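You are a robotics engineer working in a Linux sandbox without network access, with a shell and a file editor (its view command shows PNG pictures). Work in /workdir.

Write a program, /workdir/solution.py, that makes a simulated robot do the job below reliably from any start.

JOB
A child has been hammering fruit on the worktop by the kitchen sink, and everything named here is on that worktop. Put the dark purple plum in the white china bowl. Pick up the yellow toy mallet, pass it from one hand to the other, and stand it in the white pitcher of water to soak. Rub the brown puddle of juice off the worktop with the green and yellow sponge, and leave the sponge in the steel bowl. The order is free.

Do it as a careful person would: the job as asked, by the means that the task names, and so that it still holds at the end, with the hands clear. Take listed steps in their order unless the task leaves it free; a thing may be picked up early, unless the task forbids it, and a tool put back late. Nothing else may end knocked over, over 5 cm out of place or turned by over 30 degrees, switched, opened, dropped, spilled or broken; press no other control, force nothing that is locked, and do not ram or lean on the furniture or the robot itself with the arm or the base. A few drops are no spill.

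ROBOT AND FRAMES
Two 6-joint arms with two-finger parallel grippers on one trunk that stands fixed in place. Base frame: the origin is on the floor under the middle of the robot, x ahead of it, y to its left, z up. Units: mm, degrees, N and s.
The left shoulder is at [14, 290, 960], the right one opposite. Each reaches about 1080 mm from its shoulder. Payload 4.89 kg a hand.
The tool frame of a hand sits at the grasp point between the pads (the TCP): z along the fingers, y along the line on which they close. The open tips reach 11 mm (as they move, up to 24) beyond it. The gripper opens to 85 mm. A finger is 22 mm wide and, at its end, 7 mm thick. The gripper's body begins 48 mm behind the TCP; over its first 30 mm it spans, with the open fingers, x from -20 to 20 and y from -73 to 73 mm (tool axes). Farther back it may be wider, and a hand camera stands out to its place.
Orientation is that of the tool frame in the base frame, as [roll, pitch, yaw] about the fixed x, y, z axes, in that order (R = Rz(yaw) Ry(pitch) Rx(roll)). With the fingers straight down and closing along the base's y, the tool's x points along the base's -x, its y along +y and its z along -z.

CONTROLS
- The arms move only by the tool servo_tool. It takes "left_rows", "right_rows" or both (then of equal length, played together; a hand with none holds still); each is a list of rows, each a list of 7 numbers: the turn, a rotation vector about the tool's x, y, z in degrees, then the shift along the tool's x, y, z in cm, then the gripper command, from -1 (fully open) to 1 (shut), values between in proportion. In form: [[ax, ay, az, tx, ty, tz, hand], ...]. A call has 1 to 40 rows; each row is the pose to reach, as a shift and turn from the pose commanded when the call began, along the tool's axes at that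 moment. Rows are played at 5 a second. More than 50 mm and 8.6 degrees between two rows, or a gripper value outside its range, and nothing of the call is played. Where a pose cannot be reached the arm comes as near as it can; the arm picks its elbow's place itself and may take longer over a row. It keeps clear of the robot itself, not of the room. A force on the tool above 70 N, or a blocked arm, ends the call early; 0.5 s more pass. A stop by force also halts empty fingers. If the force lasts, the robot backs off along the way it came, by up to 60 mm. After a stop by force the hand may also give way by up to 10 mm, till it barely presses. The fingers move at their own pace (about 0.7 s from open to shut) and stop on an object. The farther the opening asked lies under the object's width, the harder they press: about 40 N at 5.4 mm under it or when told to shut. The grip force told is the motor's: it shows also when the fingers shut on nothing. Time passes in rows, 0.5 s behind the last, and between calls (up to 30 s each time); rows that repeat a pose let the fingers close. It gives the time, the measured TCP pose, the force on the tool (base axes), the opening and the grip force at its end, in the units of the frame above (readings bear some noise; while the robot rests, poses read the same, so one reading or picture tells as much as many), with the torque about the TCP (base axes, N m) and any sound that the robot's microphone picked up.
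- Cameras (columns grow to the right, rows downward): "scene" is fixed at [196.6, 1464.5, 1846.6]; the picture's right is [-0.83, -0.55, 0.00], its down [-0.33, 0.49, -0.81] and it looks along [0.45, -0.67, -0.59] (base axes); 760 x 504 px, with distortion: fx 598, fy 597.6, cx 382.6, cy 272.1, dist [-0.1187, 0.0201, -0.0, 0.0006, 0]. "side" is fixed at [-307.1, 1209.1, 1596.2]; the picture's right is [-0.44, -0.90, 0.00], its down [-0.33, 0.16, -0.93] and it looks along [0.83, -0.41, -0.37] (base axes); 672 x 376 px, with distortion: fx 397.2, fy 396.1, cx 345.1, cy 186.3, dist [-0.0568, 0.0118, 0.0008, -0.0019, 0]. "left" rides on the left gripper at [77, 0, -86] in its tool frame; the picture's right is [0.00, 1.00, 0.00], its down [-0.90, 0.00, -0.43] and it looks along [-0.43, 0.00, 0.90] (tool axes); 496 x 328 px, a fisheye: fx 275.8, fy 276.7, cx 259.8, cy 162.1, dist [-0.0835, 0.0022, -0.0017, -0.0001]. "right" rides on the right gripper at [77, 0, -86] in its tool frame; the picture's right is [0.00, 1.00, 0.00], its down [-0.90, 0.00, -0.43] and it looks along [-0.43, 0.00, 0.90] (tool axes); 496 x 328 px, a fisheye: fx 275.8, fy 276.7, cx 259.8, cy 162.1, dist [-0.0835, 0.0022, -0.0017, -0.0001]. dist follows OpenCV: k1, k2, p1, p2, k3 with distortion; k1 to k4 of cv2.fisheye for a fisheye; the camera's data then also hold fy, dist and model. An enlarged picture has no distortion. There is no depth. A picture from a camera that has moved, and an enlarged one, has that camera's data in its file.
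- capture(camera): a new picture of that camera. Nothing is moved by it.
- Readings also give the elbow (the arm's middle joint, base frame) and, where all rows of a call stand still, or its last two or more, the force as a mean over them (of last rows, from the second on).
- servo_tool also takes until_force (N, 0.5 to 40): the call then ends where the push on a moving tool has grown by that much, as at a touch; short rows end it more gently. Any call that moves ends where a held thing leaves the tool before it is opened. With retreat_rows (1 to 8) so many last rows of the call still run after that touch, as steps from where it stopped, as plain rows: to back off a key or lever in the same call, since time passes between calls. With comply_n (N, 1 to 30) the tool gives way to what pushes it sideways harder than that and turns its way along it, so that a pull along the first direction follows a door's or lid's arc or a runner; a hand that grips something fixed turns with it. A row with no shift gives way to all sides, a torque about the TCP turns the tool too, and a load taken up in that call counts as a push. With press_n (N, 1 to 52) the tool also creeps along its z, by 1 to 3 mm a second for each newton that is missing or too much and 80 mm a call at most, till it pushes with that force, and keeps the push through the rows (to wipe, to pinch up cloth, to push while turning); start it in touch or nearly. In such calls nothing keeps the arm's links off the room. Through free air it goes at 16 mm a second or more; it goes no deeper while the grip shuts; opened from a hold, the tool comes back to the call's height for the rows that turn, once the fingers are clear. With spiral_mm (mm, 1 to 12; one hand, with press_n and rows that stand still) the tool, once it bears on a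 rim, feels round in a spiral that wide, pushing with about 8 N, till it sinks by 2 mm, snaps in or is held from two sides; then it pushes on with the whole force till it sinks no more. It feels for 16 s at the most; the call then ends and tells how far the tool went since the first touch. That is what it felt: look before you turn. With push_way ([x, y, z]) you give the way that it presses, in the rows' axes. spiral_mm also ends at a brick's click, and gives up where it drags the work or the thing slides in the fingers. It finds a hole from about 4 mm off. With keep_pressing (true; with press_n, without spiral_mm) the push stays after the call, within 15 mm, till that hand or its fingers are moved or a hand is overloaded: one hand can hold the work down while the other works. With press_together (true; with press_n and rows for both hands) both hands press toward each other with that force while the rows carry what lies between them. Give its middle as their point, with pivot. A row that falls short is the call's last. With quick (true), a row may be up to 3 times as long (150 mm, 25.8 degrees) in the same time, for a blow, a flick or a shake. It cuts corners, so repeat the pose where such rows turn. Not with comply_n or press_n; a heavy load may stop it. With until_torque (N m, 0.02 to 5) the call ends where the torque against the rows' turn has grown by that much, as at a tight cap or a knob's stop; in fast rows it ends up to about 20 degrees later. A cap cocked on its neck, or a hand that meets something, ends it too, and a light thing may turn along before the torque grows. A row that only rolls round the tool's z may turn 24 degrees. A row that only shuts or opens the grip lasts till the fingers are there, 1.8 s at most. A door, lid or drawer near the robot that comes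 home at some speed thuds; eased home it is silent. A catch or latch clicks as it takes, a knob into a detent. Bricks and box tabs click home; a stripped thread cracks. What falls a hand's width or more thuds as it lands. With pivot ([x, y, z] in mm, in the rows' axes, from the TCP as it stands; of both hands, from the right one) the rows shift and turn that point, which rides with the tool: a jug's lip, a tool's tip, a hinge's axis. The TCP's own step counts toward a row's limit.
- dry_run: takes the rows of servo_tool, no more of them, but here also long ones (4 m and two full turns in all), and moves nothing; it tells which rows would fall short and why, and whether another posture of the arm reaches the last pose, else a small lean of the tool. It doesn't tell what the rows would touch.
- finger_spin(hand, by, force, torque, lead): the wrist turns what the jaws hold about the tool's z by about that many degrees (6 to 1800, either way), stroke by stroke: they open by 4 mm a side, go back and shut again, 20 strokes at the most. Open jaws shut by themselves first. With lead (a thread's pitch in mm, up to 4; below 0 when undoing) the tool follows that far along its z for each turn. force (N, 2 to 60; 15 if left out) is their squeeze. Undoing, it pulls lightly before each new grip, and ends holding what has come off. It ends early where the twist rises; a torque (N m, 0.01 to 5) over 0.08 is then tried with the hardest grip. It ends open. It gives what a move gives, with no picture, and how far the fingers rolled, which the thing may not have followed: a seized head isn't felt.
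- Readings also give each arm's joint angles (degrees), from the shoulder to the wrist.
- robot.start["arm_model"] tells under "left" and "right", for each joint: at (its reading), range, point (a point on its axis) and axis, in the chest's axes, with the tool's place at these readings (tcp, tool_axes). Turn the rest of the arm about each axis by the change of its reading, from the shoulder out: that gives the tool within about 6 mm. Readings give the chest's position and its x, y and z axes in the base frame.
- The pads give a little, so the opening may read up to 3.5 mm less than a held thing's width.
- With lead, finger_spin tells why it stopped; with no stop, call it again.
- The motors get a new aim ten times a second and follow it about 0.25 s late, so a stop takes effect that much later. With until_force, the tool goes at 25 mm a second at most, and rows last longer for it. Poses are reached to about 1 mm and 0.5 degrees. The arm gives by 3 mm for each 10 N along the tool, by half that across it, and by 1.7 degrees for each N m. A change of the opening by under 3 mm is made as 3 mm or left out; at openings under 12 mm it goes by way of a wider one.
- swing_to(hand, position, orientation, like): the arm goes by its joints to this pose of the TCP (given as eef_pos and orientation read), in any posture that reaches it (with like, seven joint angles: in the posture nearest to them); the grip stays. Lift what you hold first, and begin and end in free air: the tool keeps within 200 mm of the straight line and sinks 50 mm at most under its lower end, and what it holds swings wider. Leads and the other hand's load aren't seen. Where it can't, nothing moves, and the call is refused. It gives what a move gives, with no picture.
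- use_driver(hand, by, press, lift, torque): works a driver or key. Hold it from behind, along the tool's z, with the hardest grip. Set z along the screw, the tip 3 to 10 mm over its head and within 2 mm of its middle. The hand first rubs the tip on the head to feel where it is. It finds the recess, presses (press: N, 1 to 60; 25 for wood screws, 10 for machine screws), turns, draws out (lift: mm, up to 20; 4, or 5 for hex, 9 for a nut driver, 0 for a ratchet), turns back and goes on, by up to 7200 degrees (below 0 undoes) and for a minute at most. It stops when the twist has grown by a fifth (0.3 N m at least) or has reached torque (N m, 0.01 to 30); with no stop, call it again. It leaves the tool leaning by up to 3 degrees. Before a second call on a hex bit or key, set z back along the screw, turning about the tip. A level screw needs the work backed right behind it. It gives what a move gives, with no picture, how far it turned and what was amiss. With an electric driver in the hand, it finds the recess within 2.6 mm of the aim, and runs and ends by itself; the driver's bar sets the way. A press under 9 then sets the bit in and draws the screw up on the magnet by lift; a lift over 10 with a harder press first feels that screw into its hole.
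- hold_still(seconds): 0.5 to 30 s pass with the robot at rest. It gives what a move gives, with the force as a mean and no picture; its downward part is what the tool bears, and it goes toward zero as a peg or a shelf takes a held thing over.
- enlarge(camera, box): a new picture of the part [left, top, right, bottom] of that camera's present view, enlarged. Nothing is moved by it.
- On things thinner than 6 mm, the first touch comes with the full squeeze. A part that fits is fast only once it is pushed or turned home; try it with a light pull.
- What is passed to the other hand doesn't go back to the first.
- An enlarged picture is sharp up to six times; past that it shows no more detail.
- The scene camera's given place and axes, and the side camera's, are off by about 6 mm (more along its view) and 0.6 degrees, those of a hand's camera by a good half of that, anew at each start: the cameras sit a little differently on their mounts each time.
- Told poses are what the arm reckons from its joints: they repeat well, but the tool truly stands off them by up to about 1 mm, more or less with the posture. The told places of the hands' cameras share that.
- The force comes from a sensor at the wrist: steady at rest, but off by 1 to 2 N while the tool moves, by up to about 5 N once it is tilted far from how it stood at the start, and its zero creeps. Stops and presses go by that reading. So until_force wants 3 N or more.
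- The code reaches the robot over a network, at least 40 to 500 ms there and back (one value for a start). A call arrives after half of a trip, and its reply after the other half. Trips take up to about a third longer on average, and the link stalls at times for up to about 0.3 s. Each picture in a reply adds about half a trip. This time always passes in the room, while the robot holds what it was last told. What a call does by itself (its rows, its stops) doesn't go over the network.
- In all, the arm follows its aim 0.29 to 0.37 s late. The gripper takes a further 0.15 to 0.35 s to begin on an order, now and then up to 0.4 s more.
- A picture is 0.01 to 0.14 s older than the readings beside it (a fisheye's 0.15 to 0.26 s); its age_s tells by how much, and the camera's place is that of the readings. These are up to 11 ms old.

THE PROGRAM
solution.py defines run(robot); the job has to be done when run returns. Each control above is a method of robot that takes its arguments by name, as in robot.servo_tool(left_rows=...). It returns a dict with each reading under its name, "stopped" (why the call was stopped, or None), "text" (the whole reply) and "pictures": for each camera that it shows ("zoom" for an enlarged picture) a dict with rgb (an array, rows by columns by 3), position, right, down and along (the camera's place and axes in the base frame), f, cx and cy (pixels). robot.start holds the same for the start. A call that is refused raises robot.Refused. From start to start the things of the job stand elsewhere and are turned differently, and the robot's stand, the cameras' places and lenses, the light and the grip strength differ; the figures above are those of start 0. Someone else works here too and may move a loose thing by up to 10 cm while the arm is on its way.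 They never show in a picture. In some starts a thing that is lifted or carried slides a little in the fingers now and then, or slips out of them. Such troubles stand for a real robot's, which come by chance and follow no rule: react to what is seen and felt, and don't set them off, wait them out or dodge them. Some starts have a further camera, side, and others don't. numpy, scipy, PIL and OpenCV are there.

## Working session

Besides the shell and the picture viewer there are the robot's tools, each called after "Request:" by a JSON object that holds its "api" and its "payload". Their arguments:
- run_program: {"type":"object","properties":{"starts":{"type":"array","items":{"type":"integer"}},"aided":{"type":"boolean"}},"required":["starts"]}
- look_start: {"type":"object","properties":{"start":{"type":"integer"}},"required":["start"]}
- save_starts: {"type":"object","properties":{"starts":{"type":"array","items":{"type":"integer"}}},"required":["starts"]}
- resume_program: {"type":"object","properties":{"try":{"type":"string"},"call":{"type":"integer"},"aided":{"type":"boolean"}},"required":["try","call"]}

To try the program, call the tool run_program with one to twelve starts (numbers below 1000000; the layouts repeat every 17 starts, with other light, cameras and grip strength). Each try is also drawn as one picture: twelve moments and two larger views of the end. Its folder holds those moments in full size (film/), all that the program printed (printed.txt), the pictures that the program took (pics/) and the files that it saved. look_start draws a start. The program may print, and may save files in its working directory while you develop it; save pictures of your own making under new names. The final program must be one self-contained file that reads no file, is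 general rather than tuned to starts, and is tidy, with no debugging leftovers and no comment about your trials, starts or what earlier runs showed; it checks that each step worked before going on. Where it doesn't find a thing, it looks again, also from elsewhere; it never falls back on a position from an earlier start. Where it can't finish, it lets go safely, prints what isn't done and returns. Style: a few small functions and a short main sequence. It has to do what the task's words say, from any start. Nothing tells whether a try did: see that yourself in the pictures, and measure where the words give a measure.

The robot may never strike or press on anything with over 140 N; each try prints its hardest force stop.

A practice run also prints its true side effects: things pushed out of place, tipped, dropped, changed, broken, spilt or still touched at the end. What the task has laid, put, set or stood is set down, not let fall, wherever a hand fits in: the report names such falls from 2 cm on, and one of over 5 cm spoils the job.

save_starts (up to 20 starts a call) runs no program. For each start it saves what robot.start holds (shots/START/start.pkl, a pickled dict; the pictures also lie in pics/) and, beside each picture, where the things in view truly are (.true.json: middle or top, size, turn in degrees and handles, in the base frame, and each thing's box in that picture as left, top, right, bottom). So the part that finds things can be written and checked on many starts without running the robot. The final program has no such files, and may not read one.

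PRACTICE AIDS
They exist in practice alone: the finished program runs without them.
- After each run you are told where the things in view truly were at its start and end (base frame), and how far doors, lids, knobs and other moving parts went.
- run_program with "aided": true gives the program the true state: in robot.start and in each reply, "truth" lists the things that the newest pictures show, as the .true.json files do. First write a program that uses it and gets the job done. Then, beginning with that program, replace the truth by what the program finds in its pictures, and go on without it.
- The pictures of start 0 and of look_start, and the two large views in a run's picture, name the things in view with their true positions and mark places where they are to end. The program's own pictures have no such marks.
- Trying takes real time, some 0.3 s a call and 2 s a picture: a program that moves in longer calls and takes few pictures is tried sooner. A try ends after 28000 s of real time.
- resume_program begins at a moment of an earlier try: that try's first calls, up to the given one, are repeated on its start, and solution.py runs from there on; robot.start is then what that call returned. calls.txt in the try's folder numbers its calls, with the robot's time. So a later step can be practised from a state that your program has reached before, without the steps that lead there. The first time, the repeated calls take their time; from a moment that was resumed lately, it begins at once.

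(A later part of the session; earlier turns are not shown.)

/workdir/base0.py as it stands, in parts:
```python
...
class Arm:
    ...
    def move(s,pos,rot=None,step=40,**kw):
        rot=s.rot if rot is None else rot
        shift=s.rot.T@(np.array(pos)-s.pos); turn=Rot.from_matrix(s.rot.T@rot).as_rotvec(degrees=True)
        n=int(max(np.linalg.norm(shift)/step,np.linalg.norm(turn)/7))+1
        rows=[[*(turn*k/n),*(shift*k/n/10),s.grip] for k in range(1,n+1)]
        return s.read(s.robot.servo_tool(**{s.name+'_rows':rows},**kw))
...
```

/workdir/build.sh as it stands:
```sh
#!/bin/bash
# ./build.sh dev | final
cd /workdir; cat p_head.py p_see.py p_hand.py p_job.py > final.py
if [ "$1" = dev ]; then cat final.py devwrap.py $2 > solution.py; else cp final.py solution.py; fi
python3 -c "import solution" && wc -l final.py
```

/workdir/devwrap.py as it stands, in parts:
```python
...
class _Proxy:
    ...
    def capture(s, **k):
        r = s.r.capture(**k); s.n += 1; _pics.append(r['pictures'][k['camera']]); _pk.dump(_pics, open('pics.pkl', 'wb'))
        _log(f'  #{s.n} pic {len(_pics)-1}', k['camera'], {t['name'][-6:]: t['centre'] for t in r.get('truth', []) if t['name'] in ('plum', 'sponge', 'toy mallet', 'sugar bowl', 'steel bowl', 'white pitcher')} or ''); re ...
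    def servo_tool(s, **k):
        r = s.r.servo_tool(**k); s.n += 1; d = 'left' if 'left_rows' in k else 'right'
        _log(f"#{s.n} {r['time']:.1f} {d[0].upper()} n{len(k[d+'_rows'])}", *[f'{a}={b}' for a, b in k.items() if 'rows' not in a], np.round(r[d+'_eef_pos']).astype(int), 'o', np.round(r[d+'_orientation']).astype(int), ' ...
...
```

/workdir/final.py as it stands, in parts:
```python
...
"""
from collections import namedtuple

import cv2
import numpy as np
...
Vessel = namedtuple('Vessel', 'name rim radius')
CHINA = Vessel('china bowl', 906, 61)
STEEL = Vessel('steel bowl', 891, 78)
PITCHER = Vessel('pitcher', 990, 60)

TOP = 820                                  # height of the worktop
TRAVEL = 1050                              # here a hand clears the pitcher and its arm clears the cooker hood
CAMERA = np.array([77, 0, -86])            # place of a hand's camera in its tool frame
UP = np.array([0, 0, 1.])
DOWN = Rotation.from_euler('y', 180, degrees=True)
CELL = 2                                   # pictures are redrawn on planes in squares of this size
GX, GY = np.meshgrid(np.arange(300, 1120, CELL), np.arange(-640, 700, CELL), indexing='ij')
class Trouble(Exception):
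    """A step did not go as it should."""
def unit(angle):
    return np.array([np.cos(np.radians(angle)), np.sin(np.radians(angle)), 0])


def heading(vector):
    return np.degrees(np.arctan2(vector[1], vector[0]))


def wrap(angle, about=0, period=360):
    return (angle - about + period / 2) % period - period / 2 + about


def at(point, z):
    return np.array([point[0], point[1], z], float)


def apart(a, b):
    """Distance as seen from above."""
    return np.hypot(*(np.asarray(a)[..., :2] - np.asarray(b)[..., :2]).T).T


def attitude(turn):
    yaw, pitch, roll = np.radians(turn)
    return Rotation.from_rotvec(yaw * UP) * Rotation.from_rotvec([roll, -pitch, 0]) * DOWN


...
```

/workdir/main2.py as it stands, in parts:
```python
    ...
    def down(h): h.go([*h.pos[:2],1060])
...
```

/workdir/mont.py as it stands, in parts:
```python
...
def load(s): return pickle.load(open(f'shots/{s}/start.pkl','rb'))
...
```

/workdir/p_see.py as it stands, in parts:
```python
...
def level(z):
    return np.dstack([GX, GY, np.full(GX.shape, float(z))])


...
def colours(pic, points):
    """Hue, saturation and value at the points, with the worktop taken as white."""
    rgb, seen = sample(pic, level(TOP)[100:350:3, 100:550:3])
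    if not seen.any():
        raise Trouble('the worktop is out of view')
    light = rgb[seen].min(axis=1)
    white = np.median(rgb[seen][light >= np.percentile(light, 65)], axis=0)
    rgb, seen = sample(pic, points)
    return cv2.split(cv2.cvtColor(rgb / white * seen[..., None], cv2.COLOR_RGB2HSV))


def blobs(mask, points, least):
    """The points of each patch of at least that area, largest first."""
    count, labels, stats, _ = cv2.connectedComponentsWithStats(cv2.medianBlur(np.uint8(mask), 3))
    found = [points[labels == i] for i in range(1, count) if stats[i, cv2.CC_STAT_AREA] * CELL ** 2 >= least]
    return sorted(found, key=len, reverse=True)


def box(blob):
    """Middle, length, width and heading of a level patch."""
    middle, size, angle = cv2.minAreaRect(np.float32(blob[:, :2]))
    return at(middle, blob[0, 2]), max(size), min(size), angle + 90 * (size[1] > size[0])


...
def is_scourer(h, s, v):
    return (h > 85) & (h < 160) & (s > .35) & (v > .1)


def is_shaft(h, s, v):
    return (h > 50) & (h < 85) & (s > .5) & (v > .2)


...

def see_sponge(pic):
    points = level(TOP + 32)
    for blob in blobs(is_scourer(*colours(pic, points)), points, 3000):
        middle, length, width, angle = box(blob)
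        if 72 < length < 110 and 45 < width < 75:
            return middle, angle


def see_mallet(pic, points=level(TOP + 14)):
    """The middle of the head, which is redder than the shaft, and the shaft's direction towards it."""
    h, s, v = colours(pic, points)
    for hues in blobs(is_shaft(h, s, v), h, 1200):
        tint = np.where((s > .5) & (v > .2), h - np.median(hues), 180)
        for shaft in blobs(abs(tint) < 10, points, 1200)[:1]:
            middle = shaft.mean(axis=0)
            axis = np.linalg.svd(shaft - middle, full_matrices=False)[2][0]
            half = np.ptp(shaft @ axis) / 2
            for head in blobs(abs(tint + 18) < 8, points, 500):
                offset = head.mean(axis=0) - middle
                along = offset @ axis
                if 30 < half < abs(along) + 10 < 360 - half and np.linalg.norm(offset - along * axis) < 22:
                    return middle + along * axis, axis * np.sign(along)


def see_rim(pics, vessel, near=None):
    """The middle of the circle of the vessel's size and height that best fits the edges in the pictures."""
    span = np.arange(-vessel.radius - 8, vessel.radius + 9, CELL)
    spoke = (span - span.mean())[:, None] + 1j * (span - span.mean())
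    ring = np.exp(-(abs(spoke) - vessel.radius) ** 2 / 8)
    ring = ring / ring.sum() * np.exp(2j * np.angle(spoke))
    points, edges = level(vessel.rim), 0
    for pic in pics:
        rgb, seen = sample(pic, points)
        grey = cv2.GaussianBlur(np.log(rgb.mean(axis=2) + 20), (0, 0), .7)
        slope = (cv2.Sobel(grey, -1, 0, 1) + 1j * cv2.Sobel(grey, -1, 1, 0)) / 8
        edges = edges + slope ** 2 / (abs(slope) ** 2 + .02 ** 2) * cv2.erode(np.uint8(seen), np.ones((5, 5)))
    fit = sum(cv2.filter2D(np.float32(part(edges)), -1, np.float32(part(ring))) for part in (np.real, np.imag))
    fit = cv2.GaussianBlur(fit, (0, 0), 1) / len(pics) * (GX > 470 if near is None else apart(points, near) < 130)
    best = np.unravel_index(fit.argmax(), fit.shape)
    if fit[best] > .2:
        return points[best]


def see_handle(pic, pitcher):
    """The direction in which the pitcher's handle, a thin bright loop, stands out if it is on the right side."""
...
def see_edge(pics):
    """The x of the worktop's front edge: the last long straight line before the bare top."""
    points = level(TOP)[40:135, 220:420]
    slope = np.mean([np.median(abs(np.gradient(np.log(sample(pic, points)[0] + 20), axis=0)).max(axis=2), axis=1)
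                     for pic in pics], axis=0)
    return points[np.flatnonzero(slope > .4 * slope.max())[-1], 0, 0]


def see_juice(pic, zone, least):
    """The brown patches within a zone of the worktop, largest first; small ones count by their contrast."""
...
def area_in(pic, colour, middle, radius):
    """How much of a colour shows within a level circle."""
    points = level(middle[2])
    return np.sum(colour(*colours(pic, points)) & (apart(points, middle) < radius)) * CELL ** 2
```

```bash
cd /workdir && python3 - <<'E'
s=open('p_head.py').read()
s=s.replace("from collections import namedtuple\n","from collections import namedtuple\nfrom contextlib import suppress\n")
s=s.replace("PITCHER = Vessel('pitcher', 990, 60)\n","PITCHER = Vessel('pitcher', 990, 60)\nVESSELS = CHINA, STEEL, PITCHER\n")
open('p_head.py','w').write(s)
s=open('p_see.py').read()
s=s.replace("level(TOP)[100:350:3, 100:550:3]","level(TOP)[75:350:3, 70:600:3]")
s=s.replace('''def is_shaft(''','''def is_sponge(h, s, v):
    return (h > 38) & (h < 160) & (s > .35) & (v > .1)


def is_shaft(''')
a=s.index('def see_sponge'); b=s.index('def see_mallet')
s=s[:a]+'''def see_sponge(pic):
    """The middle and heading of its green face, or of all of it if that face is not up."""
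    points = level(TOP + 32)
    hsv = colours(pic, points)
    for colour, narrowest in ((is_scourer, 45), (is_sponge, 28)):
        for blob in blobs(colour(*hsv), points, 55 * narrowest):
            middle, length, width, angle = box(blob)
            if 74 < length < 115 and narrowest < width < 80 and 410 < middle[0] < 1020:
                return middle, angle


'''+s[b:]
s=s.replace('''    fit = cv2.GaussianBlur(fit, (0, 0), 1) / len(pics) * (GX > 470 if near is None else apart(points, near) < 130)
''','''    zone = (GX > 470) & (GX < 1060) & (abs(GY) < 420) if near is None else apart(points, near) < 130
    fit = cv2.GaussianBlur(fit, (0, 0), 1) / len(pics) * zone
''').replace("fit[best] > .2:","fit[best] > .22:")
open('p_see.py','w').write(s)
E
cat > p_hand.py <<'E'
# Moving

class Hand:
    def __init__(self, robot, side):
        self.robot, self.side = robot, side
        self.sign = 1 if side == 'left' else -1
        self.base = np.array([60, 420 * self.sign, 960])
        self.opening = 85
        self.rest = None                   # while it holds something: a pose at which that can be set down
        self.clear = TRAVEL                # the height at which it and its load pass over the pitcher
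        self.read(robot.start)

    def read(self, reply):
        self.pos = np.array(reply[self.side + '_eef_pos'])
        self.rot = Rotation.from_euler('xyz', reply[self.side + '_orientation'], degrees=True)
        self.squeeze = reply[self.side + '_gripper_force']
        fingers, joints = self.rot.apply(UP), reply[self.side + '_joint angles']
        lean = np.cross(fingers, UP)
        lean *= np.arccos(np.clip(-fingers[2], -1, 1)) / max(np.linalg.norm(lean), 1e-9)
        yaw = heading((Rotation.from_rotvec(-lean) * self.rot * DOWN).apply([1, 0, 0]))
        self.turn = np.array([wrap(yaw, self.sign * (joints[6] - joints[0])),
                              np.degrees(lean @ unit(yaw - 90)), np.degrees(lean @ unit(yaw))])

    def look(self):
        return self.robot.capture(camera=self.side)['pictures'][self.side]

    def point(self, tip):
        return self.pos + self.rot.apply(tip)

    def play(self, poses, **options):
        """Pass through the poses; tells whether a touch, if one was asked for, ended the move."""
        for first in range(0, len(poses), 40):
            back = self.rot.inv()
            rows = [[*(back * attitude(turn)).as_rotvec(degrees=True), *back.apply(pos - self.pos) / 10,
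                     1 - self.opening / 42.5] for pos, turn in poses[first:first + 40]]
            reply = self.robot.servo_tool(**{self.side + '_rows': rows}, **options)
            self.read(reply)
            if self.rest and self.squeeze < .7:
                self.rest, self.clear = None, TRAVEL
                raise Trouble(f'the {self.side} hand lost what it held')
            if reply['stopped']:
                if 'until_force' in options and 'force' in reply['stopped']:
                    return True
                raise Trouble(reply['stopped'])
        return False

    def go(self, pos, turn=None, tip=(0, 0, 0), step=46, **options):
        """Bring a point of the tool frame smoothly to pos and come to rest; tells whether it touched on the way."""
        turn = self.turn if turn is None else np.array(turn, float)
        goal = pos - attitude(turn).apply(tip)
        way, swing = np.linalg.norm(goal - self.pos), np.linalg.norm(turn - self.turn)
        if way < 3 and swing < 1.5:
            return False
        rows = int(1.6 * max(way / step, swing / 7.5)) + 1
        shares = [*(1 - np.cos(np.linspace(0, np.pi, rows + 1)[1:])) / 2, 1, 1]
        touched = self.play([(self.pos + (goal - self.pos) * share, self.turn + (turn - self.turn) * share)
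                             for share in shares], **options)
        if not touched and np.linalg.norm(goal - self.pos) > 8:
            raise Trouble(f'the {self.side} hand cannot reach {goal.round()}')
        return touched

    def reach(self, pos, turn, **options):
        """Like go, with the fingers leaning outwards as far as the arm needs to get there."""
        lean = np.radians(np.arange(46))
        wrist_out = np.sqrt(apart(pos, self.base) ** 2 - 134 ** 2) - 100 * np.cos(lean) - 242 * np.sin(lean)
        wrist_up = pos[2] - self.base[2] + 242 * np.cos(lean) - 100 * np.sin(lean)
        needed = np.argmin(np.maximum(np.hypot(wrist_out, wrist_up), 803))
        outwards = unit(heading(pos - self.base) - turn[0])[:2]
        extra = max(0, needed - outwards @ turn[1:]) if needed else 0
        return self.go(pos, (turn[0], *(turn[1:] + extra * outwards)), **options)

    def rise(self, z=TRAVEL):
        self.reach(at(self.pos, max(z, self.pos[2])), self.turn)

    def travel(self, pos, turn):
        """Go straight up or down to the travelling height, and there to above pos."""
        self.reach(at(self.pos, TRAVEL), self.turn)
        self.reach(at(pos, TRAVEL), turn)

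    def fingers(self, opening):
        self.opening, self.rest, self.clear = opening, None, TRAVEL
        self.play([(self.pos, self.turn)] * 3)

    def take(self, openings, rest):
        """Close, one opening after the other, till the fingers feel the thing, which may be set down at rest."""
        wide = self.opening
        for opening in openings:
            self.fingers(opening)
            if self.squeeze > 2:
                self.rest = rest
                return
        self.fingers(wide)
        raise Trouble(f'the {self.side} hand closed on nothing')

    def set_down(self, pos, turn):
        """Carry the load to pos, lower it till it touches, let go and rise; gives the pose of the release."""
        self.rise(self.clear)
        self.reach(at(pos, TRAVEL), turn)
        self.reach(pos + 25 * UP, turn)
        self.reach(pos - 10 * UP, turn, until_force=3)
        self.fingers(85)
        release = self.pos, self.turn
        self.rise()
        return release

    def park(self, x, y, z, yaw, pitch):
        """Set down any load and go to a lookout (given for the left hand), rising only in front of the hood."""
        if self.rest:
            self.set_down(*self.rest)
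        if self.turn[1] > 60 and self.pos[0] > 520:
            self.go(self.pos - 90 * unit(self.turn[0]))
        self.rise()
        self.opening = 85
        lookout, turn = np.array([x, y * self.sign, z]), (yaw * self.sign, pitch, 0)
        if self.pos[0] > 560:
            self.go(at(lookout, TRAVEL), turn)
        self.go(lookout, turn)


E
cat > p_job.py <<'E'
# The job

LOOKOUTS = [(480, 260, 1310, -18, 5), (500, 140, 1260, 0, 14), (480, 440, 1310, -10, 5)]
HAND_SHAPE = [((0, 50, -35), 22), ((0, -50, -35), 22), ((0, 0, -100), 45), (CAMERA, 22)]


class Kitchen:
    """The two hands, what their cameras have seen, and how far the job has come."""

    def __init__(self, robot):
        self.left, self.right = Hand(robot, 'left'), Hand(robot, 'right')
        self.troubles, self.why = (Trouble, robot.Refused), None
        self.rims, self.puddle = {}, []
        self.handle = self.edge = None
        self.wiped = self.clean = self.passed = False

    def attempt(self, action):
        """Gives the action's result. Where it runs into trouble, the hands let go and draw back, an empty one first."""
        try:
            return action(self)
        except self.troubles as trouble:
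            self.why = trouble
        for hand in sorted((self.left, self.right), key=lambda hand: bool(hand.rest)):
            with suppress(*self.troubles):
                hand.park(*LOOKOUTS[0])

    def look_from(self, lookout):
        """A picture from each hand. The first lookout sees the vessels best; the others only fill its gaps."""
        for hand in (self.left, self.right):
            hand.park(*lookout)
        pics = [self.left.look(), self.right.look()]
        for vessel in VESSELS:
            if (lookout is LOOKOUTS[0] or vessel not in self.rims) and (rim := see_rim(pics, vessel)) is not None:
                self.rims[vessel] = rim
                if vessel is PITCHER:
                    self.handle = see_handle(pics[1], rim)
        self.edge = self.edge or see_edge(pics)
        zone = (GX > self.edge) & (GX < self.edge + 450) & (abs(GY) < 350)
        self.puddle = max([self.puddle, *see_juice(pics[0], zone, 5000)], key=len)
        return pics

    def find(self, see, name):
        """Look from one lookout after the other till this thing, the vessels and the puddle are found."""
        for lookout in LOOKOUTS:
            left, right = self.look_from(lookout)
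            seen = see(left) or see(right)
            missing = [vessel.name for vessel in VESSELS if vessel not in self.rims]
            missing += ['puddle'] * (len(self.puddle) == 0) + [name] * (seen is None)
            if not missing:
                return seen
        raise Trouble('not found: ' + ', '.join(missing))

    def refind(self, vessel, pic):
        """Update where a vessel stands; tells how far off it was."""
        before, rim = self.rims[vessel], see_rim([pic], vessel, self.rims[vessel])
        if rim is None:
            raise Trouble(f'the {vessel.name} is not where it was')
        self.rims[vessel] = rim
        return apart(before, rim)

    def room(self, grasp):
        """How far the open hand stays from the vessels at this grasp, counted up to a finger's width."""
        circles = [(rim, vessel.radius) for vessel, rim in self.rims.items()]
        circles += [(self.rims[PITCHER] + out * self.handle, 8) for out in (75, 100)]
        return min(18, *(apart(grasp[:3] + attitude(grasp[3:]).apply(part), middle) - size - radius
                         for part, size in HAND_SHAPE for middle, radius in circles))


def approach(kitchen, hand, see, grasps, seen):
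    """Come down on a thing, looking again from above and from close by; gives the grasp, as x, y, z and turn."""
    for _ in range(4):
        grasp = np.array(max(grasps(*seen), key=kitchen.room))
        hand.travel(grasp + np.r_[.35 * (seen[0] - grasp[:3]), 0, 0, 0], grasp[3:])
        for z in (TRAVEL, TOP + 75):
            hand.reach(at(grasp[:3] + .35 * (seen[0] - grasp[:3]), z), grasp[3:])
            seen = see(hand.look())
            if not seen:
                raise Trouble('a thing is not where it was')
            before, grasp = grasp, min(np.array(grasps(*seen)), key=lambda other: np.linalg.norm(other - grasp))
            if np.linalg.norm(grasp - before) > 22:
                break
        else:
            return grasp
    raise Trouble('a thing does not stay in one place')


def pick(kitchen, hand, see, grasps, seen, wide, openings):
    hand.opening = wide
    pos, turn = np.split(approach(kitchen, hand, see, grasps, seen), 2)
    hand.reach(at(pos, TOP + 68), turn)
    if hand.reach(pos, turn, until_force=4) and hand.pos[2] > pos[2] + 4:
        raise Trouble('the fingers met something on the way down')
    hand.take(openings, rest=(hand.pos, hand.turn))


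def hover(kitchen, vessel):
    """Bring the left hand over the middle of a bowl; gives its turn and its picture there."""
    hand = kitchen.left
    for _ in range(4):
        turn = (heading(kitchen.rims[vessel] - hand.base), 0, 0)
        hand.travel(kitchen.rims[vessel], turn)
        pic = hand.look()
        if kitchen.refind(vessel, pic) < 20:
            return turn, pic
    raise Trouble(f'the {vessel.name} does not stay in one place')


def put_in(kitchen, vessel, lowest, opening):
    """Lower the left hand's load into a bowl, till it touches or the fingers go no deeper; gives the pose of release."""
    hand = kitchen.left
    for _ in range(3):
        turn, _ = hover(kitchen, vessel)
        hand.reach(kitchen.rims[vessel] + 45 * UP, turn)
        rim = see_rim([hand.look()], vessel, kitchen.rims[vessel])
        if rim is None or apart(rim, hand.pos) < 15:
            break
    if hand.reach(at(hand.pos, lowest), turn, until_force=3):
        if hand.pos[2] > vessel.rim - 6:
            raise Trouble(f'the way into the {vessel.name} was blocked')
        hand.go(hand.pos + 4 * UP)
    hand.fingers(opening)
    release = hand.pos, hand.turn
    hand.rise()
    return release


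def put_plum(kitchen):
    def grasps(middle, _):
        return [(*at(middle, TOP + 30), yaw, 0, 0) for yaw in (0, 30, -30, 60, -60, 90, -90)]

    pick(kitchen, kitchen.left, see_plum, grasps, kitchen.find(see_plum, 'plum'), wide=70, openings=(38, 35))
    put_in(kitchen, CHINA, lowest=TOP + 58, opening=45)


def plum_is_in(kitchen):
    _, pic = hover(kitchen, CHINA)
    return area_in(pic, is_plum, at(kitchen.rims[CHINA], TOP + 28), 36) > 280


def pick_mallet(kitchen, hand, seen, distance, pitch):
    """Grip the shaft at that distance from the head, with the hand's camera on the side of the head."""
    def grasps(head, way):
        pos = at(head - distance * way, TOP + 27)
        ahead = heading(pos - hand.base) + 11 * hand.sign
        return [(*pos, np.clip(wrap(heading(-way), ahead), ahead - 168, ahead + 168), pitch, 0)]

    pick(kitchen, hand, see_mallet, grasps, seen, wide=60, openings=(14,))


def puddle_is_free(kitchen):
    head, way = kitchen.find(see_mallet, 'mallet')
    mallet = head - np.outer(range(0, 330, 20), way)
    low, high = kitchen.puddle.min(axis=0) - 70, kitchen.puddle.max(axis=0) + 70
    return not ((mallet > low) & (mallet < high)).all(axis=1).any()


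def free_puddle(kitchen):
    """Lift the mallet aside if it lies where the sponge is to pass."""
    if not puddle_is_free(kitchen):
        pick_mallet(kitchen, kitchen.right, kitchen.find(see_mallet, 'mallet'), distance=100, pitch=0)
        kitchen.right.set_down(np.array([kitchen.edge + 90, kitchen.puddle[:, 1].min() - 220, TOP + 28]), (-90, 0, 0))


def pick_sponge(kitchen, hand, seen):
    def grasps(middle, angle):
        ahead = heading(middle - hand.base) + 11 * hand.sign
        yaws = [yaw for yaw in wrap(angle, ahead, 180) + np.array([0, 180, -180]) if abs(yaw - ahead) < 140]
        return [(*at(middle + shift * unit(yaw), TOP + 30), yaw, pitch, 0)
                for shift, pitch in ((0, 0), (-30, 25), (28, 0)) for yaw in yaws]

    pick(kitchen, hand, see_sponge, grasps, seen, wide=78, openings=(46, 22))


def shed_sponge(hand, pos, turn):
    """The soft sponge may cling to an open finger; it is then brushed off where it was set down."""
    for _ in range(3):
        if area_in(hand.look(), is_sponge, hand.point((0, 0, 25)), 25) < 900:
            return
        hand.reach(pos + 25 * UP, turn)
        for shift in (0, -25, 15):
            hand.reach(pos + shift * unit(turn[0]) + 2 * UP, turn, step=15)
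        hand.rise()
    raise Trouble('the sponge clings to a finger')


def strokes(kitchen, juice, margins):
    """A path to and fro over the juice, once for each margin that the sponge is to pass beyond it."""
    middle, path = (juice.min(axis=0) + juice.max(axis=0)) / 2, []
    for margin in margins:
        x, y, _ = np.maximum(np.ptp(juice, axis=0) / 2 + margin - [45, 30, 0], [0, 20, 0])
        lanes = np.linspace(x, -x, 1 + int(np.ceil(x / 22)))
        for lane in lanes if not path or path[-1][0] > middle[0] else lanes[::-1]:
            for end in (-y, y) if not path or path[-1][1] < middle[1] else (y, -y):
                corner = at([max(middle[0] + lane, kitchen.edge + 15), middle[1] + end], TOP + 30)
                path += [*np.linspace(path[-1], corner, int(apart(path[-1], corner) / 15) + 2)[1:]] if path else [corner]
    for vessel, rim in kitchen.rims.items():
        path = [spot + max(0, vessel.radius + 55 - apart(spot, rim)) * unit(heading(spot - rim)) for spot in path]
    return path


def scrub(hand, path):
    turn = (0, *hand.rest[1][1:])
    hand.rise(TOP + 60 if apart(hand.pos, path[0]) < 130 else TRAVEL)
    hand.go(at(path[0], hand.pos[2]), turn)
    hand.go(path[0] + 25 * UP)
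    hand.go(path[0] - 10 * UP, until_force=3)
    for first in range(0, len(path), 40):
        hand.play([(at(spot, hand.pos[2]), turn) for spot in path[first:first + 40]], press_n=6)
    hand.rise()


def wipe(kitchen):
    """Scrub the puddle, then whatever the right camera still sees of it."""
    juice, margins = kitchen.puddle, (8, 24)
    low, high = juice.min(axis=0) - 45, juice.max(axis=0) + 45
    zone = (GX > max(low[0], kitchen.edge + 6)) & (GX < high[0]) & (GY > low[1]) & (GY < high[1])
    for vessel, rim in kitchen.rims.items():
        zone &= apart(level(TOP), rim) > vessel.radius + 10
    for _ in range(4):
        scrub(kitchen.left, strokes(kitchen, juice, margins))
        kitchen.left.go(np.array([juice[:, 0].mean(), high[1] + 40, TRAVEL]))
        spots = see_juice(kitchen.right.look(), zone, 16)
        kitchen.clean = not spots
        if kitchen.clean:
            break
        juice, margins = np.vstack(spots), (20, 20)
    kitchen.wiped = True


def use_sponge(kitchen):
    """Only the right hand reaches the sponge and only the left the steel bowl, so it changes hands on the puddle."""
    left, right = kitchen.left, kitchen.right
    seen = kitchen.find(see_sponge, 'sponge')
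    if apart(seen[0], left.base) > max(800, apart(seen[0], right.base)):
        pick_sponge(kitchen, right, seen)
        seen = at(kitchen.puddle.mean(axis=0), TOP + 32), 0
        shed_sponge(right, *right.set_down(seen[0], (0, *right.turn[1:])))
        right.park(*LOOKOUTS[0])
    pick_sponge(kitchen, left, seen)
    if not kitchen.wiped:
        wipe(kitchen)
    shed_sponge(left, *put_in(kitchen, STEEL, lowest=TOP + 38, opening=85))


def sponge_is_in(kitchen):
    _, pic = hover(kitchen, STEEL)
    return area_in(pic, is_sponge, at(kitchen.rims[STEEL], TOP + 52), 50) > 1500


def hang(hand, pic):
    """From the other hand's picture: the held mallet's head in the tool frame, and the pitch that puts it upright."""
    x, z = np.meshgrid(np.arange(-250, 360, CELL), np.arange(-80, 300, CELL))
    seen = see_mallet(pic, hand.pos + np.dstack([x, 0 * x, z]) @ hand.rot.as_matrix().T)
    if not seen:
        raise Trouble(f'the mallet is not seen in the {hand.side} hand')
    back = hand.rot.inv()
    return back.apply(seen[0] - hand.pos), 90 - heading(back.apply(seen[1])[::2])


def present_mallet(left, right):
    """Hold the mallet upright, head down, before the left hand; gives its head and a place to grip it higher up."""
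    right.travel((590, -150), (30, 0, 0))
    right.go(np.array([590, -100, 1120]), (30, 90, 0))
    left.go(at(right.pos - 240 * unit(-45), 1300), (-45, 50, 0))
    head, pitch = hang(right, left.look())
    if abs(pitch - 90) > 5:
        right.go(right.pos, (30, pitch, 0))
        head, pitch = hang(right, left.look())
    distance = max(250, np.linalg.norm(head) + 115)
    if distance > 295 or abs(pitch - right.turn[1]) > 8:
        raise Trouble('the mallet has slid too far in the fingers')
    return right.point(head), right.point(head - distance * unit(90 - pitch)[[0, 2, 1]])


def hand_over(kitchen):
    """Pass the mallet from the right hand to the left; gives its head in the left tool frame."""
    left, right = kitchen.left, kitchen.right
    head, grasp = present_mallet(left, right)
    left.go(grasp, (-45, 72, 0), tip=(0, 0, 70))
    if left.go(grasp, tip=(0, 0, 4), until_force=5):
        raise Trouble('the left hand met the mallet too early')
    left.take((14,), rest=(np.array([kitchen.edge + 70, -80, TOP + 32]), (-90, -18, 0)))
    right.fingers(70)
    kitchen.passed = True
    right.go(right.pos - 130 * unit(30))
    return left.rot.inv().apply(head - left.pos)


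def watch_pitcher(kitchen):
    """A picture of the pitcher from the right hand, taken across the line from the left shoulder."""
    rim = kitchen.rims[PITCHER]
    yaw = heading(rim - kitchen.left.base) + 90
    kitchen.right.opening = 85
    kitchen.right.go(rim - 300 * unit(yaw) + 180 * UP, (yaw, 46, 0), tip=CAMERA)
    pic = kitchen.right.look()
    kitchen.refind(PITCHER, pic)
    return pic


def lower_mallet(kitchen, head):
    """Line the head up over the pitcher and lower it to the bottom; gives the head in the left tool frame."""
    left, pitch, short = kitchen.left, 72, 140
    for _ in range(6):
        yaw = heading(kitchen.rims[PITCHER] - left.base)
        left.go(kitchen.rims[PITCHER] + 45 * UP - short * unit(yaw), (yaw, pitch, 0), tip=head)
        head, pitch = hang(left, watch_pitcher(kitchen))
        rim, short = kitchen.rims[PITCHER], 0
        if apart(left.point(head), rim) < 10:
            left.go(rim + 35 * UP, (yaw, pitch, 0), tip=head)
            left.go(at(rim, TOP + 55), tip=head, until_force=5)
            if left.point(head)[2] < TOP + 90 and kitchen.refind(PITCHER, kitchen.right.look()) < 25:
                return head
            left.go(at(left.point(head), PITCHER.rim + 45), tip=head)
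    raise Trouble('the mallet did not go into the pitcher')


def soak_mallet(kitchen):
    """The mallet floats and comes to lean on the rim, so it is leant that way and eased out of the fingers."""
    left = kitchen.left
    seen = kitchen.find(see_mallet, 'mallet')
    if kitchen.passed and apart(seen[0] - 195 * seen[1], left.base) < 880:
        pick_mallet(kitchen, left, seen, distance=195, pitch=-18)
        left.rise(TRAVEL + 60)
        left.go(np.array([560, 60, 1200]), (-35, 30, 0))
        head = 195 * unit(18)[[0, 2, 1]]
    else:
        pick_mallet(kitchen, kitchen.right, seen, distance=100, pitch=0)
        head = hand_over(kitchen)
    left.clear = PITCHER.rim + 45 + np.linalg.norm(head)
    head = lower_mallet(kitchen, head)
    outwards = unit(left.turn[0])
    left.go(left.point(head) + 3 * outwards, left.turn + [0, 12, 0], tip=head, step=15)
    left.fingers(34)
    left.go(left.pos - 80 * outwards, step=14)
    left.opening = 70
    left.go(left.pos - 100 * outwards)


def mallet_is_in(kitchen):
    return kitchen.passed and area_in(watch_pitcher(kitchen), is_shaft, kitchen.rims[PITCHER], PITCHER.radius) > 500


def carry_out(kitchen, words, step, check):
    """Repeat a step till its result is seen."""
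    kitchen.why = 'the result was not seen'
    for _ in range(8):
        kitchen.attempt(step)
        if kitchen.attempt(check):
            return
    print(f'Not done: {words} ({kitchen.why})')


def run(robot):
    kitchen = Kitchen(robot)
    carry_out(kitchen, 'plum in the china bowl', put_plum, plum_is_in)
    carry_out(kitchen, 'mallet clear of the puddle', free_puddle, puddle_is_free)
    carry_out(kitchen, 'sponge in the steel bowl', use_sponge, sponge_is_in)
    if not kitchen.clean:
        print('Not done: juice rubbed off the worktop')
    carry_out(kitchen, 'mallet handed over and stood in the pitcher', soak_mallet, mallet_is_in)
    if not kitchen.attempt(lambda kitchen: kitchen.look_from(LOOKOUTS[0])):
        print(f'Not done: hands drawn clear ({kitchen.why})')
E
./build.sh dev
cat > t10.py <<'E'
from final import *
import pickle,glob,re,ast
for run in sorted(glob.glob('runs/01[0-3]_*')):
    P=pickle.load(open(run+'/pics.pkl','rb')); o=[]; o2=[]
    T={}
    for l in open(run+'/log.txt'):
        m=re.match(r'  #\d+ pic (\d+) (\w+) (.*)',l)
        if m and '{' in m[3]: T[int(m[1])]=ast.literal_eval(m[3])
    for i,p in enumerate(P):
        z=p['along']*.9-p['down']*.43; x=-(p['along']*.43+p['down']*.9); tcp=p['position']-77*x+86*z
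        a=area_in(p,is_sponge,tcp+25*z,25)
        if a>100: o.append((i,int(a)))
        r=see_sponge(p); c=T.get(i,{}).get('sponge')
        if r and c and apart(r[0],c)>14: o2.append((i,r[0][:2].round().tolist(),c))
    print(run,'cling',o,'\n   wrong sponges',o2)
E
python3 t10.py
```

```text
685 final.py
runs/010_start23 cling [(1, 192), (6, 188), (8, 212), (13, 180), (16, 172), (18, 752), (20, 1900), (22, 268), (24, 440), (25, 640), (26, 440), (27, 276), (29, 456), (30, 648), (31, 440), (32, 260), (34, 448), (35, 648), (36, 396), (37, 268), (39, 448), (40, 636), (41, 396), (42, 244), (44, 448), (45, 644), (46, 436)] 
   wrong sponges [(9, [900.0, -205.0], [914.0, -213.0, 836.0]), (12, [919.0, -188.0], [914.0, -213.0, 836.0]), (19, [425.0, -494.0], [552.0, 154.0, 1029.0]), (20, [795.0, -315.0], [893.0, 129.0, 1031.0]), (23, [922.0, 112.0], [890.0, 129.0, 858.0]), (28, [922.0, 116.0], [890.0, 129.0, 858.0]), (33, [921.0, 115.0], [890.0, 129.0, 858.0]), (38, [922.0, 113.0], [890.0, 129.0, 858.0]), (43, [923.0, 113.0], [890.0, 129.0, 858.0])]
runs/010_start25 cling [(1, 232), (7, 232), (9, 692), (11, 732), (13, 1972), (15, 292), (17, 444), (18, 636), (19, 416), (20, 284), (22, 452), (23, 628), (24, 280), (26, 504), (27, 640), (28, 280), (30, 452), (31, 632), (32, 412), (34, 428)] 
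   wrong sponges [(3, [620.0, -70.0], [845.0, -179.0, 836.0]), (15, [883.0, 187.0], [868.0, 193.0, 859.0]), (20, [882.0, 187.0], [868.0, 193.0, 859.0]), (24, [882.0, 188.0], [868.0, 193.0, 859.0]), (28, [883.0, 188.0], [868.0, 193.0, 859.0]), (31, [709.0, -302.0], [868.0, 193.0, 859.0]), (34, [774.0, 153.0], [868.0, 193.0, 859.0])]
runs/010_start26 cling [(1, 224), (3, 104), (11, 232), (14, 184), (16, 692), (18, 1972), (20, 200), (22, 984), (23, 728), (24, 204), (26, 436), (27, 644), (28, 416), (29, 208), (31, 436), (32, 628), (33, 388), (34, 192), (36, 452), (37, 620), (38, 420), (39, 200), (41, 444), (42, 620), (43, 388)] 
   wrong sponges [(6, [796.0, -122.0], [825.0, -165.0, 836.0]), (8, [782.0, -154.0], [825.0, -165.0, 836.0]), (9, [779.0, -155.0], [825.0, -165.0, 836.0])]
runs/010_start33 cling [(1, 188), (7, 200), (9, 388), (11, 612), (13, 1952), (14, 1788), (15, 1808), (17, 1792), (19, 1808), (21, 1796), (23, 1700), (25, 1652), (27, 1800), (29, 1520), (31, 1604), (33, 1832), (35, 1760), (37, 1812), (39, 1704), (41, 424), (42, 616), (43, 424), (45, 428)] 
   wrong sponges [(1, [886.0, -234.0], [907.0, -227.0, 836.0]), (2, [486.0, 81.0], [907.0, -227.0, 836.0]), (7, [886.0, -233.0], [907.0, -227.0, 836.0]), (20, [413.0, -593.0], [483.0, 455.0, 1279.0]), (26, [413.0, -599.0], [482.0, 456.0, 1277.0]), (32, [411.0, -601.0], [482.0, 456.0, 1278.0]), (38, [410.0, -603.0], [483.0, 454.0, 1281.0]), (41, [506.0, -284.0], [486.0, 275.0, 1277.0]), (46, [760.0, 274.0], [459.0, 81.0, 16.0])]
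runs/011_start33 cling [(0, 1952), (1, 1972), (2, 1972), (3, 1852), (4, 1972)] 
   wrong sponges []
runs/012_start33 cling [(0, 1972), (1, 1764)] 
   wrong sponges []
runs/013_start33 cling [(0, 1968), (1, 1808), (2, 1824), (3, 1952), (4, 1968), (5, 1636)] 
   wrong sponges []
```

```bash
cd /workdir && python3 - <<'E'
s=open('p_see.py').read()
s=s.replace("if 74 < length < 115 and narrowest < width < 80 and 410 < middle[0] < 1020:","filled = len(blob) * CELL ** 2 / (length * width)\n            if 74 < length < 115 and narrowest < width < 80 and filled > .78 and 440 < middle[0] < 1020:")
s=s.replace("return (h > 38) & (h < 160) & (s > .35) & (v > .1)","return is_scourer(h, s, v) | ((h > 39) & (h <= 85) & (s > .4) & (v > .25))")
open('p_see.py','w').write(s)
s=open('p_job.py').read()
s=s.replace("seen = see(left) or see(right)","seen = see(right) or see(left)").replace("25) < 900:","25) < 1200:")
open('p_job.py','w').write(s)
E
./build.sh dev; python3 t10.py; python3 t3.py | cut -c1-230
python3 - <<'E'
from final import *
import pickle
p=pickle.load(open('/workdir/runs/011_start33/pics.pkl','rb'))[0]
print(see_rim([p],STEEL,np.array([990,106,891.])))
E
```

```text
686 final.py
runs/010_start23 cling [(1, 188), (6, 180), (8, 208), (13, 172), (16, 172), (18, 752), (20, 1900), (22, 220), (24, 424), (25, 620), (26, 440), (27, 224), (29, 436), (30, 628), (31, 440), (32, 232), (34, 424), (35, 632), (36, 392), (37, 216), (39, 436), (40, 620), (41, 388), (42, 220), (44, 428), (45, 628), (46, 436)] 
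   wrong sponges [(9, [900.0, -205.0], [914.0, -213.0, 836.0])]
runs/010_start25 cling [(1, 228), (7, 228), (9, 692), (11, 732), (13, 1972), (15, 244), (17, 440), (18, 616), (19, 400), (20, 240), (22, 440), (23, 620), (24, 240), (26, 456), (27, 632), (28, 240), (30, 424), (31, 616), (32, 412), (34, 416)] 
   wrong sponges [(3, [619.0, -71.0], [845.0, -179.0, 836.0]), (15, [883.0, 187.0], [868.0, 193.0, 859.0]), (20, [882.0, 187.0], [868.0, 193.0, 859.0]), (24, [882.0, 188.0], [868.0, 193.0, 859.0]), (28, [883.0, 188.0], [868.0, 193.0, 859.0])]
runs/010_start26 cling [(1, 208), (3, 104), (11, 220), (14, 184), (16, 692), (18, 1972), (20, 196), (22, 672), (23, 676), (24, 192), (26, 408), (27, 628), (28, 400), (29, 196), (31, 424), (32, 608), (33, 388), (34, 184), (36, 436), (37, 596), (38, 404), (39, 188), (41, 420), (42, 608), (43, 388)] 
   wrong sponges []
runs/010_start33 cling [(1, 184), (7, 200), (9, 388), (11, 612), (13, 1952), (14, 1788), (15, 1808), (17, 1792), (19, 1808), (21, 1796), (23, 1700), (25, 1652), (27, 1800), (29, 1520), (31, 1604), (33, 1832), (35, 1760), (37, 1812), (39, 1704), (41, 400), (42, 608), (43, 424), (45, 408)] 
   wrong sponges [(1, [886.0, -234.0], [907.0, -227.0, 836.0]), (7, [886.0, -233.0], [907.0, -227.0, 836.0])]
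runs/011_start33 cling [(0, 1952), (1, 1972), (2, 1972), (3, 1852), (4, 1972)] 
   wrong sponges []
runs/012_start33 cling [(0, 1972), (1, 1764)] 
   wrong sponges []
runs/013_start33 cling [(0, 1968), (1, 1808), (2, 1824), (3, 1952), (4, 1968), (5, 1636)] 
   wrong sponges []
runs/005_start2/out.pkl [array([1., 0.]), array([ 0., -2.]), array([ 1., -2.])] 0.55 handle -180 -180.0 edge 482.0 [np.float64(478.0), np.float64(482.0)]
  plum [array([-2., -2.]), array([-1.5,  0.5]), array([ 1.6, -4. ])] bowl [1. 2.] watch [ 3. -4.]
  sponge [array([-2.6, -3.5]), array([-0.1, -3.9]), None] mallet [array([ 2.7, -6. ]), array([-0.5, -3.2]), array([-1.1, -6.6])]
runs/006_start10/out.pkl [array([-6.,  0.]), array([-10.,  -2.]), array([-9.9,  1.2])] 0.55 handle 174 175.0 edge 478.0 [np.float64(478.0), np.float64(472.0)]
  plum [array([-3.8, -7.1]), array([-2., -1.]), array([-12.,   6.])] bowl [0. 0.] watch [-9.9  1.2]
  sponge [array([-11.5,   3.9]), array([-5.4,  2.9]), array([-10.4,   3.2])] mallet [array([-8.5,  0.7]), array([0.8, 4.7]), array([-1.4, -7.3])]
runs/006_start14/out.pkl [array([-1.,  4.]), array([-1.,  2.]), array([-1.4, -3.9])] 0.53 handle -152 -149.0 edge 528.0 [np.float64(522.0), np.float64(528.0)]
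  plum [array([-6.8,  4.4]), array([-6.,  4.]), array([0., 0.])] bowl [-3.  6.] watch [0.6 0.1]
  sponge [array([-3.9,  0.5]), array([0.8, 0.2]), array([-9.1,  5.8])] mallet [array([-1.6, -1.9]), array([ 0.7, -2.9]), array([-7. , -0.4])]
runs/006_start16/out.pkl [array([-2.,  4.]), array([-4.,  1.]), array([-6.5,  2. ])] 0.53 handle -156 -154.0 edge 524.0 [np.float64(526.0), np.float64(524.0)]
  plum [array([-1.5, -1.5]), array([-1.8, -0.6]), array([-4.,  3.])] bowl [0. 0.] watch [-8.5  2. ]
  sponge [array([-9.,  5.]), array([-4.,  2.]), None] mallet [array([-3. ,  1.2]), array([2.6, 0.4]), array([-1.2, -5.6])]
runs/006_start4/out.pkl [array([-2.,  0.]), array([ 1., -3.]), array([-0.7, -3.1])] 0.53 handle -122 -118.0 edge 484.0 [np.float64(484.0), np.float64(472.0)]
  plum [array([ 1., -4.]), array([ 3., -3.]), array([-6., -1.])] bowl [4. 0.] watch [ 1.3 -7.1]
  sponge [array([-9.2, -1.6]), array([-5.8, -5.4]), None] mallet [array([-6.7, -3.1]), array([ 6. , -2.3]), array([-0.5, -3.6])]
runs/006_start6/out.pkl [array([2., 3.]), array([2., 2.]), array([ 4.1, -6. ])] 0.53 handle -98 -92.0 edge 482.0 [np.float64(482.0), np.float64(486.0)]
  plum [array([1., 0.]), array([0., 0.]), array([0., 0.])] bowl [2. 1.] watch [ 0.1 -6. ]
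  sponge [array([-5.3, -1.2]), array([-0.7,  1. ]), array([-5.5,  3.8])] mallet [array([2.2, 1.8]), array([2., 2.]), array([2.3, 2.1])]
runs/006_start8/out.pkl [array([1., 3.]), array([-1.,  1.]), array([3.8, 1.3])] 0.53 handle -18 -18.0 edge 480.0 [np.float64(480.0), np.float64(480.0)]
  plum [array([-2.,  1.]), array([-1.,  2.]), array([ 0.5, -1.5])] bowl [1. 3.] watch [ 5.8 -0.7]
  sponge [array([-1.3, -1.3]), array([-0.6, -2. ]), array([-5.8,  3.3])] mallet [array([ 0.3, -4.3]), array([ 0.1, -1.9]), array([-2.6,  1.8])]
None
```

```bash
cd /workdir
cat > sm.py <<'E'
import sys,glob,re
# short summary of logs: troubles, stops, key readings
for f in sorted(glob.glob(f'runs/{sys.argv[1]}_*/log.txt')):
    L=open(f).read().split('\n'); o=[]
    for i,l in enumerate(L):
        if 'TROUBLE' in l or 'Traceback' in l: o.append(f'\n   !{i+1}: {l[12:140]}\n   ')
        elif 'area_in' in l: o.append('A'+l.split()[-1])
        elif 'see_juice' in l and not re.search(r'\[\(1\d{4},',l): o.append('J'+str(re.findall(r'\((\d+), array',l)))
        elif 'hang' in l and 'changed' not in l: o.append('H'+str([round(float(x)) for x in re.findall(r'-?\d+\.\d*',l.replace('float64',''))]))
        elif l.endswith('None'): o.append(l.split()[0][4:]+'-None')
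    t=[l.split()[1] for l in L if l.startswith('#')]
    print(f.split('/')[1],t[-1] if t else '', ' '.join(o))
E
```

```text
(no output)
```

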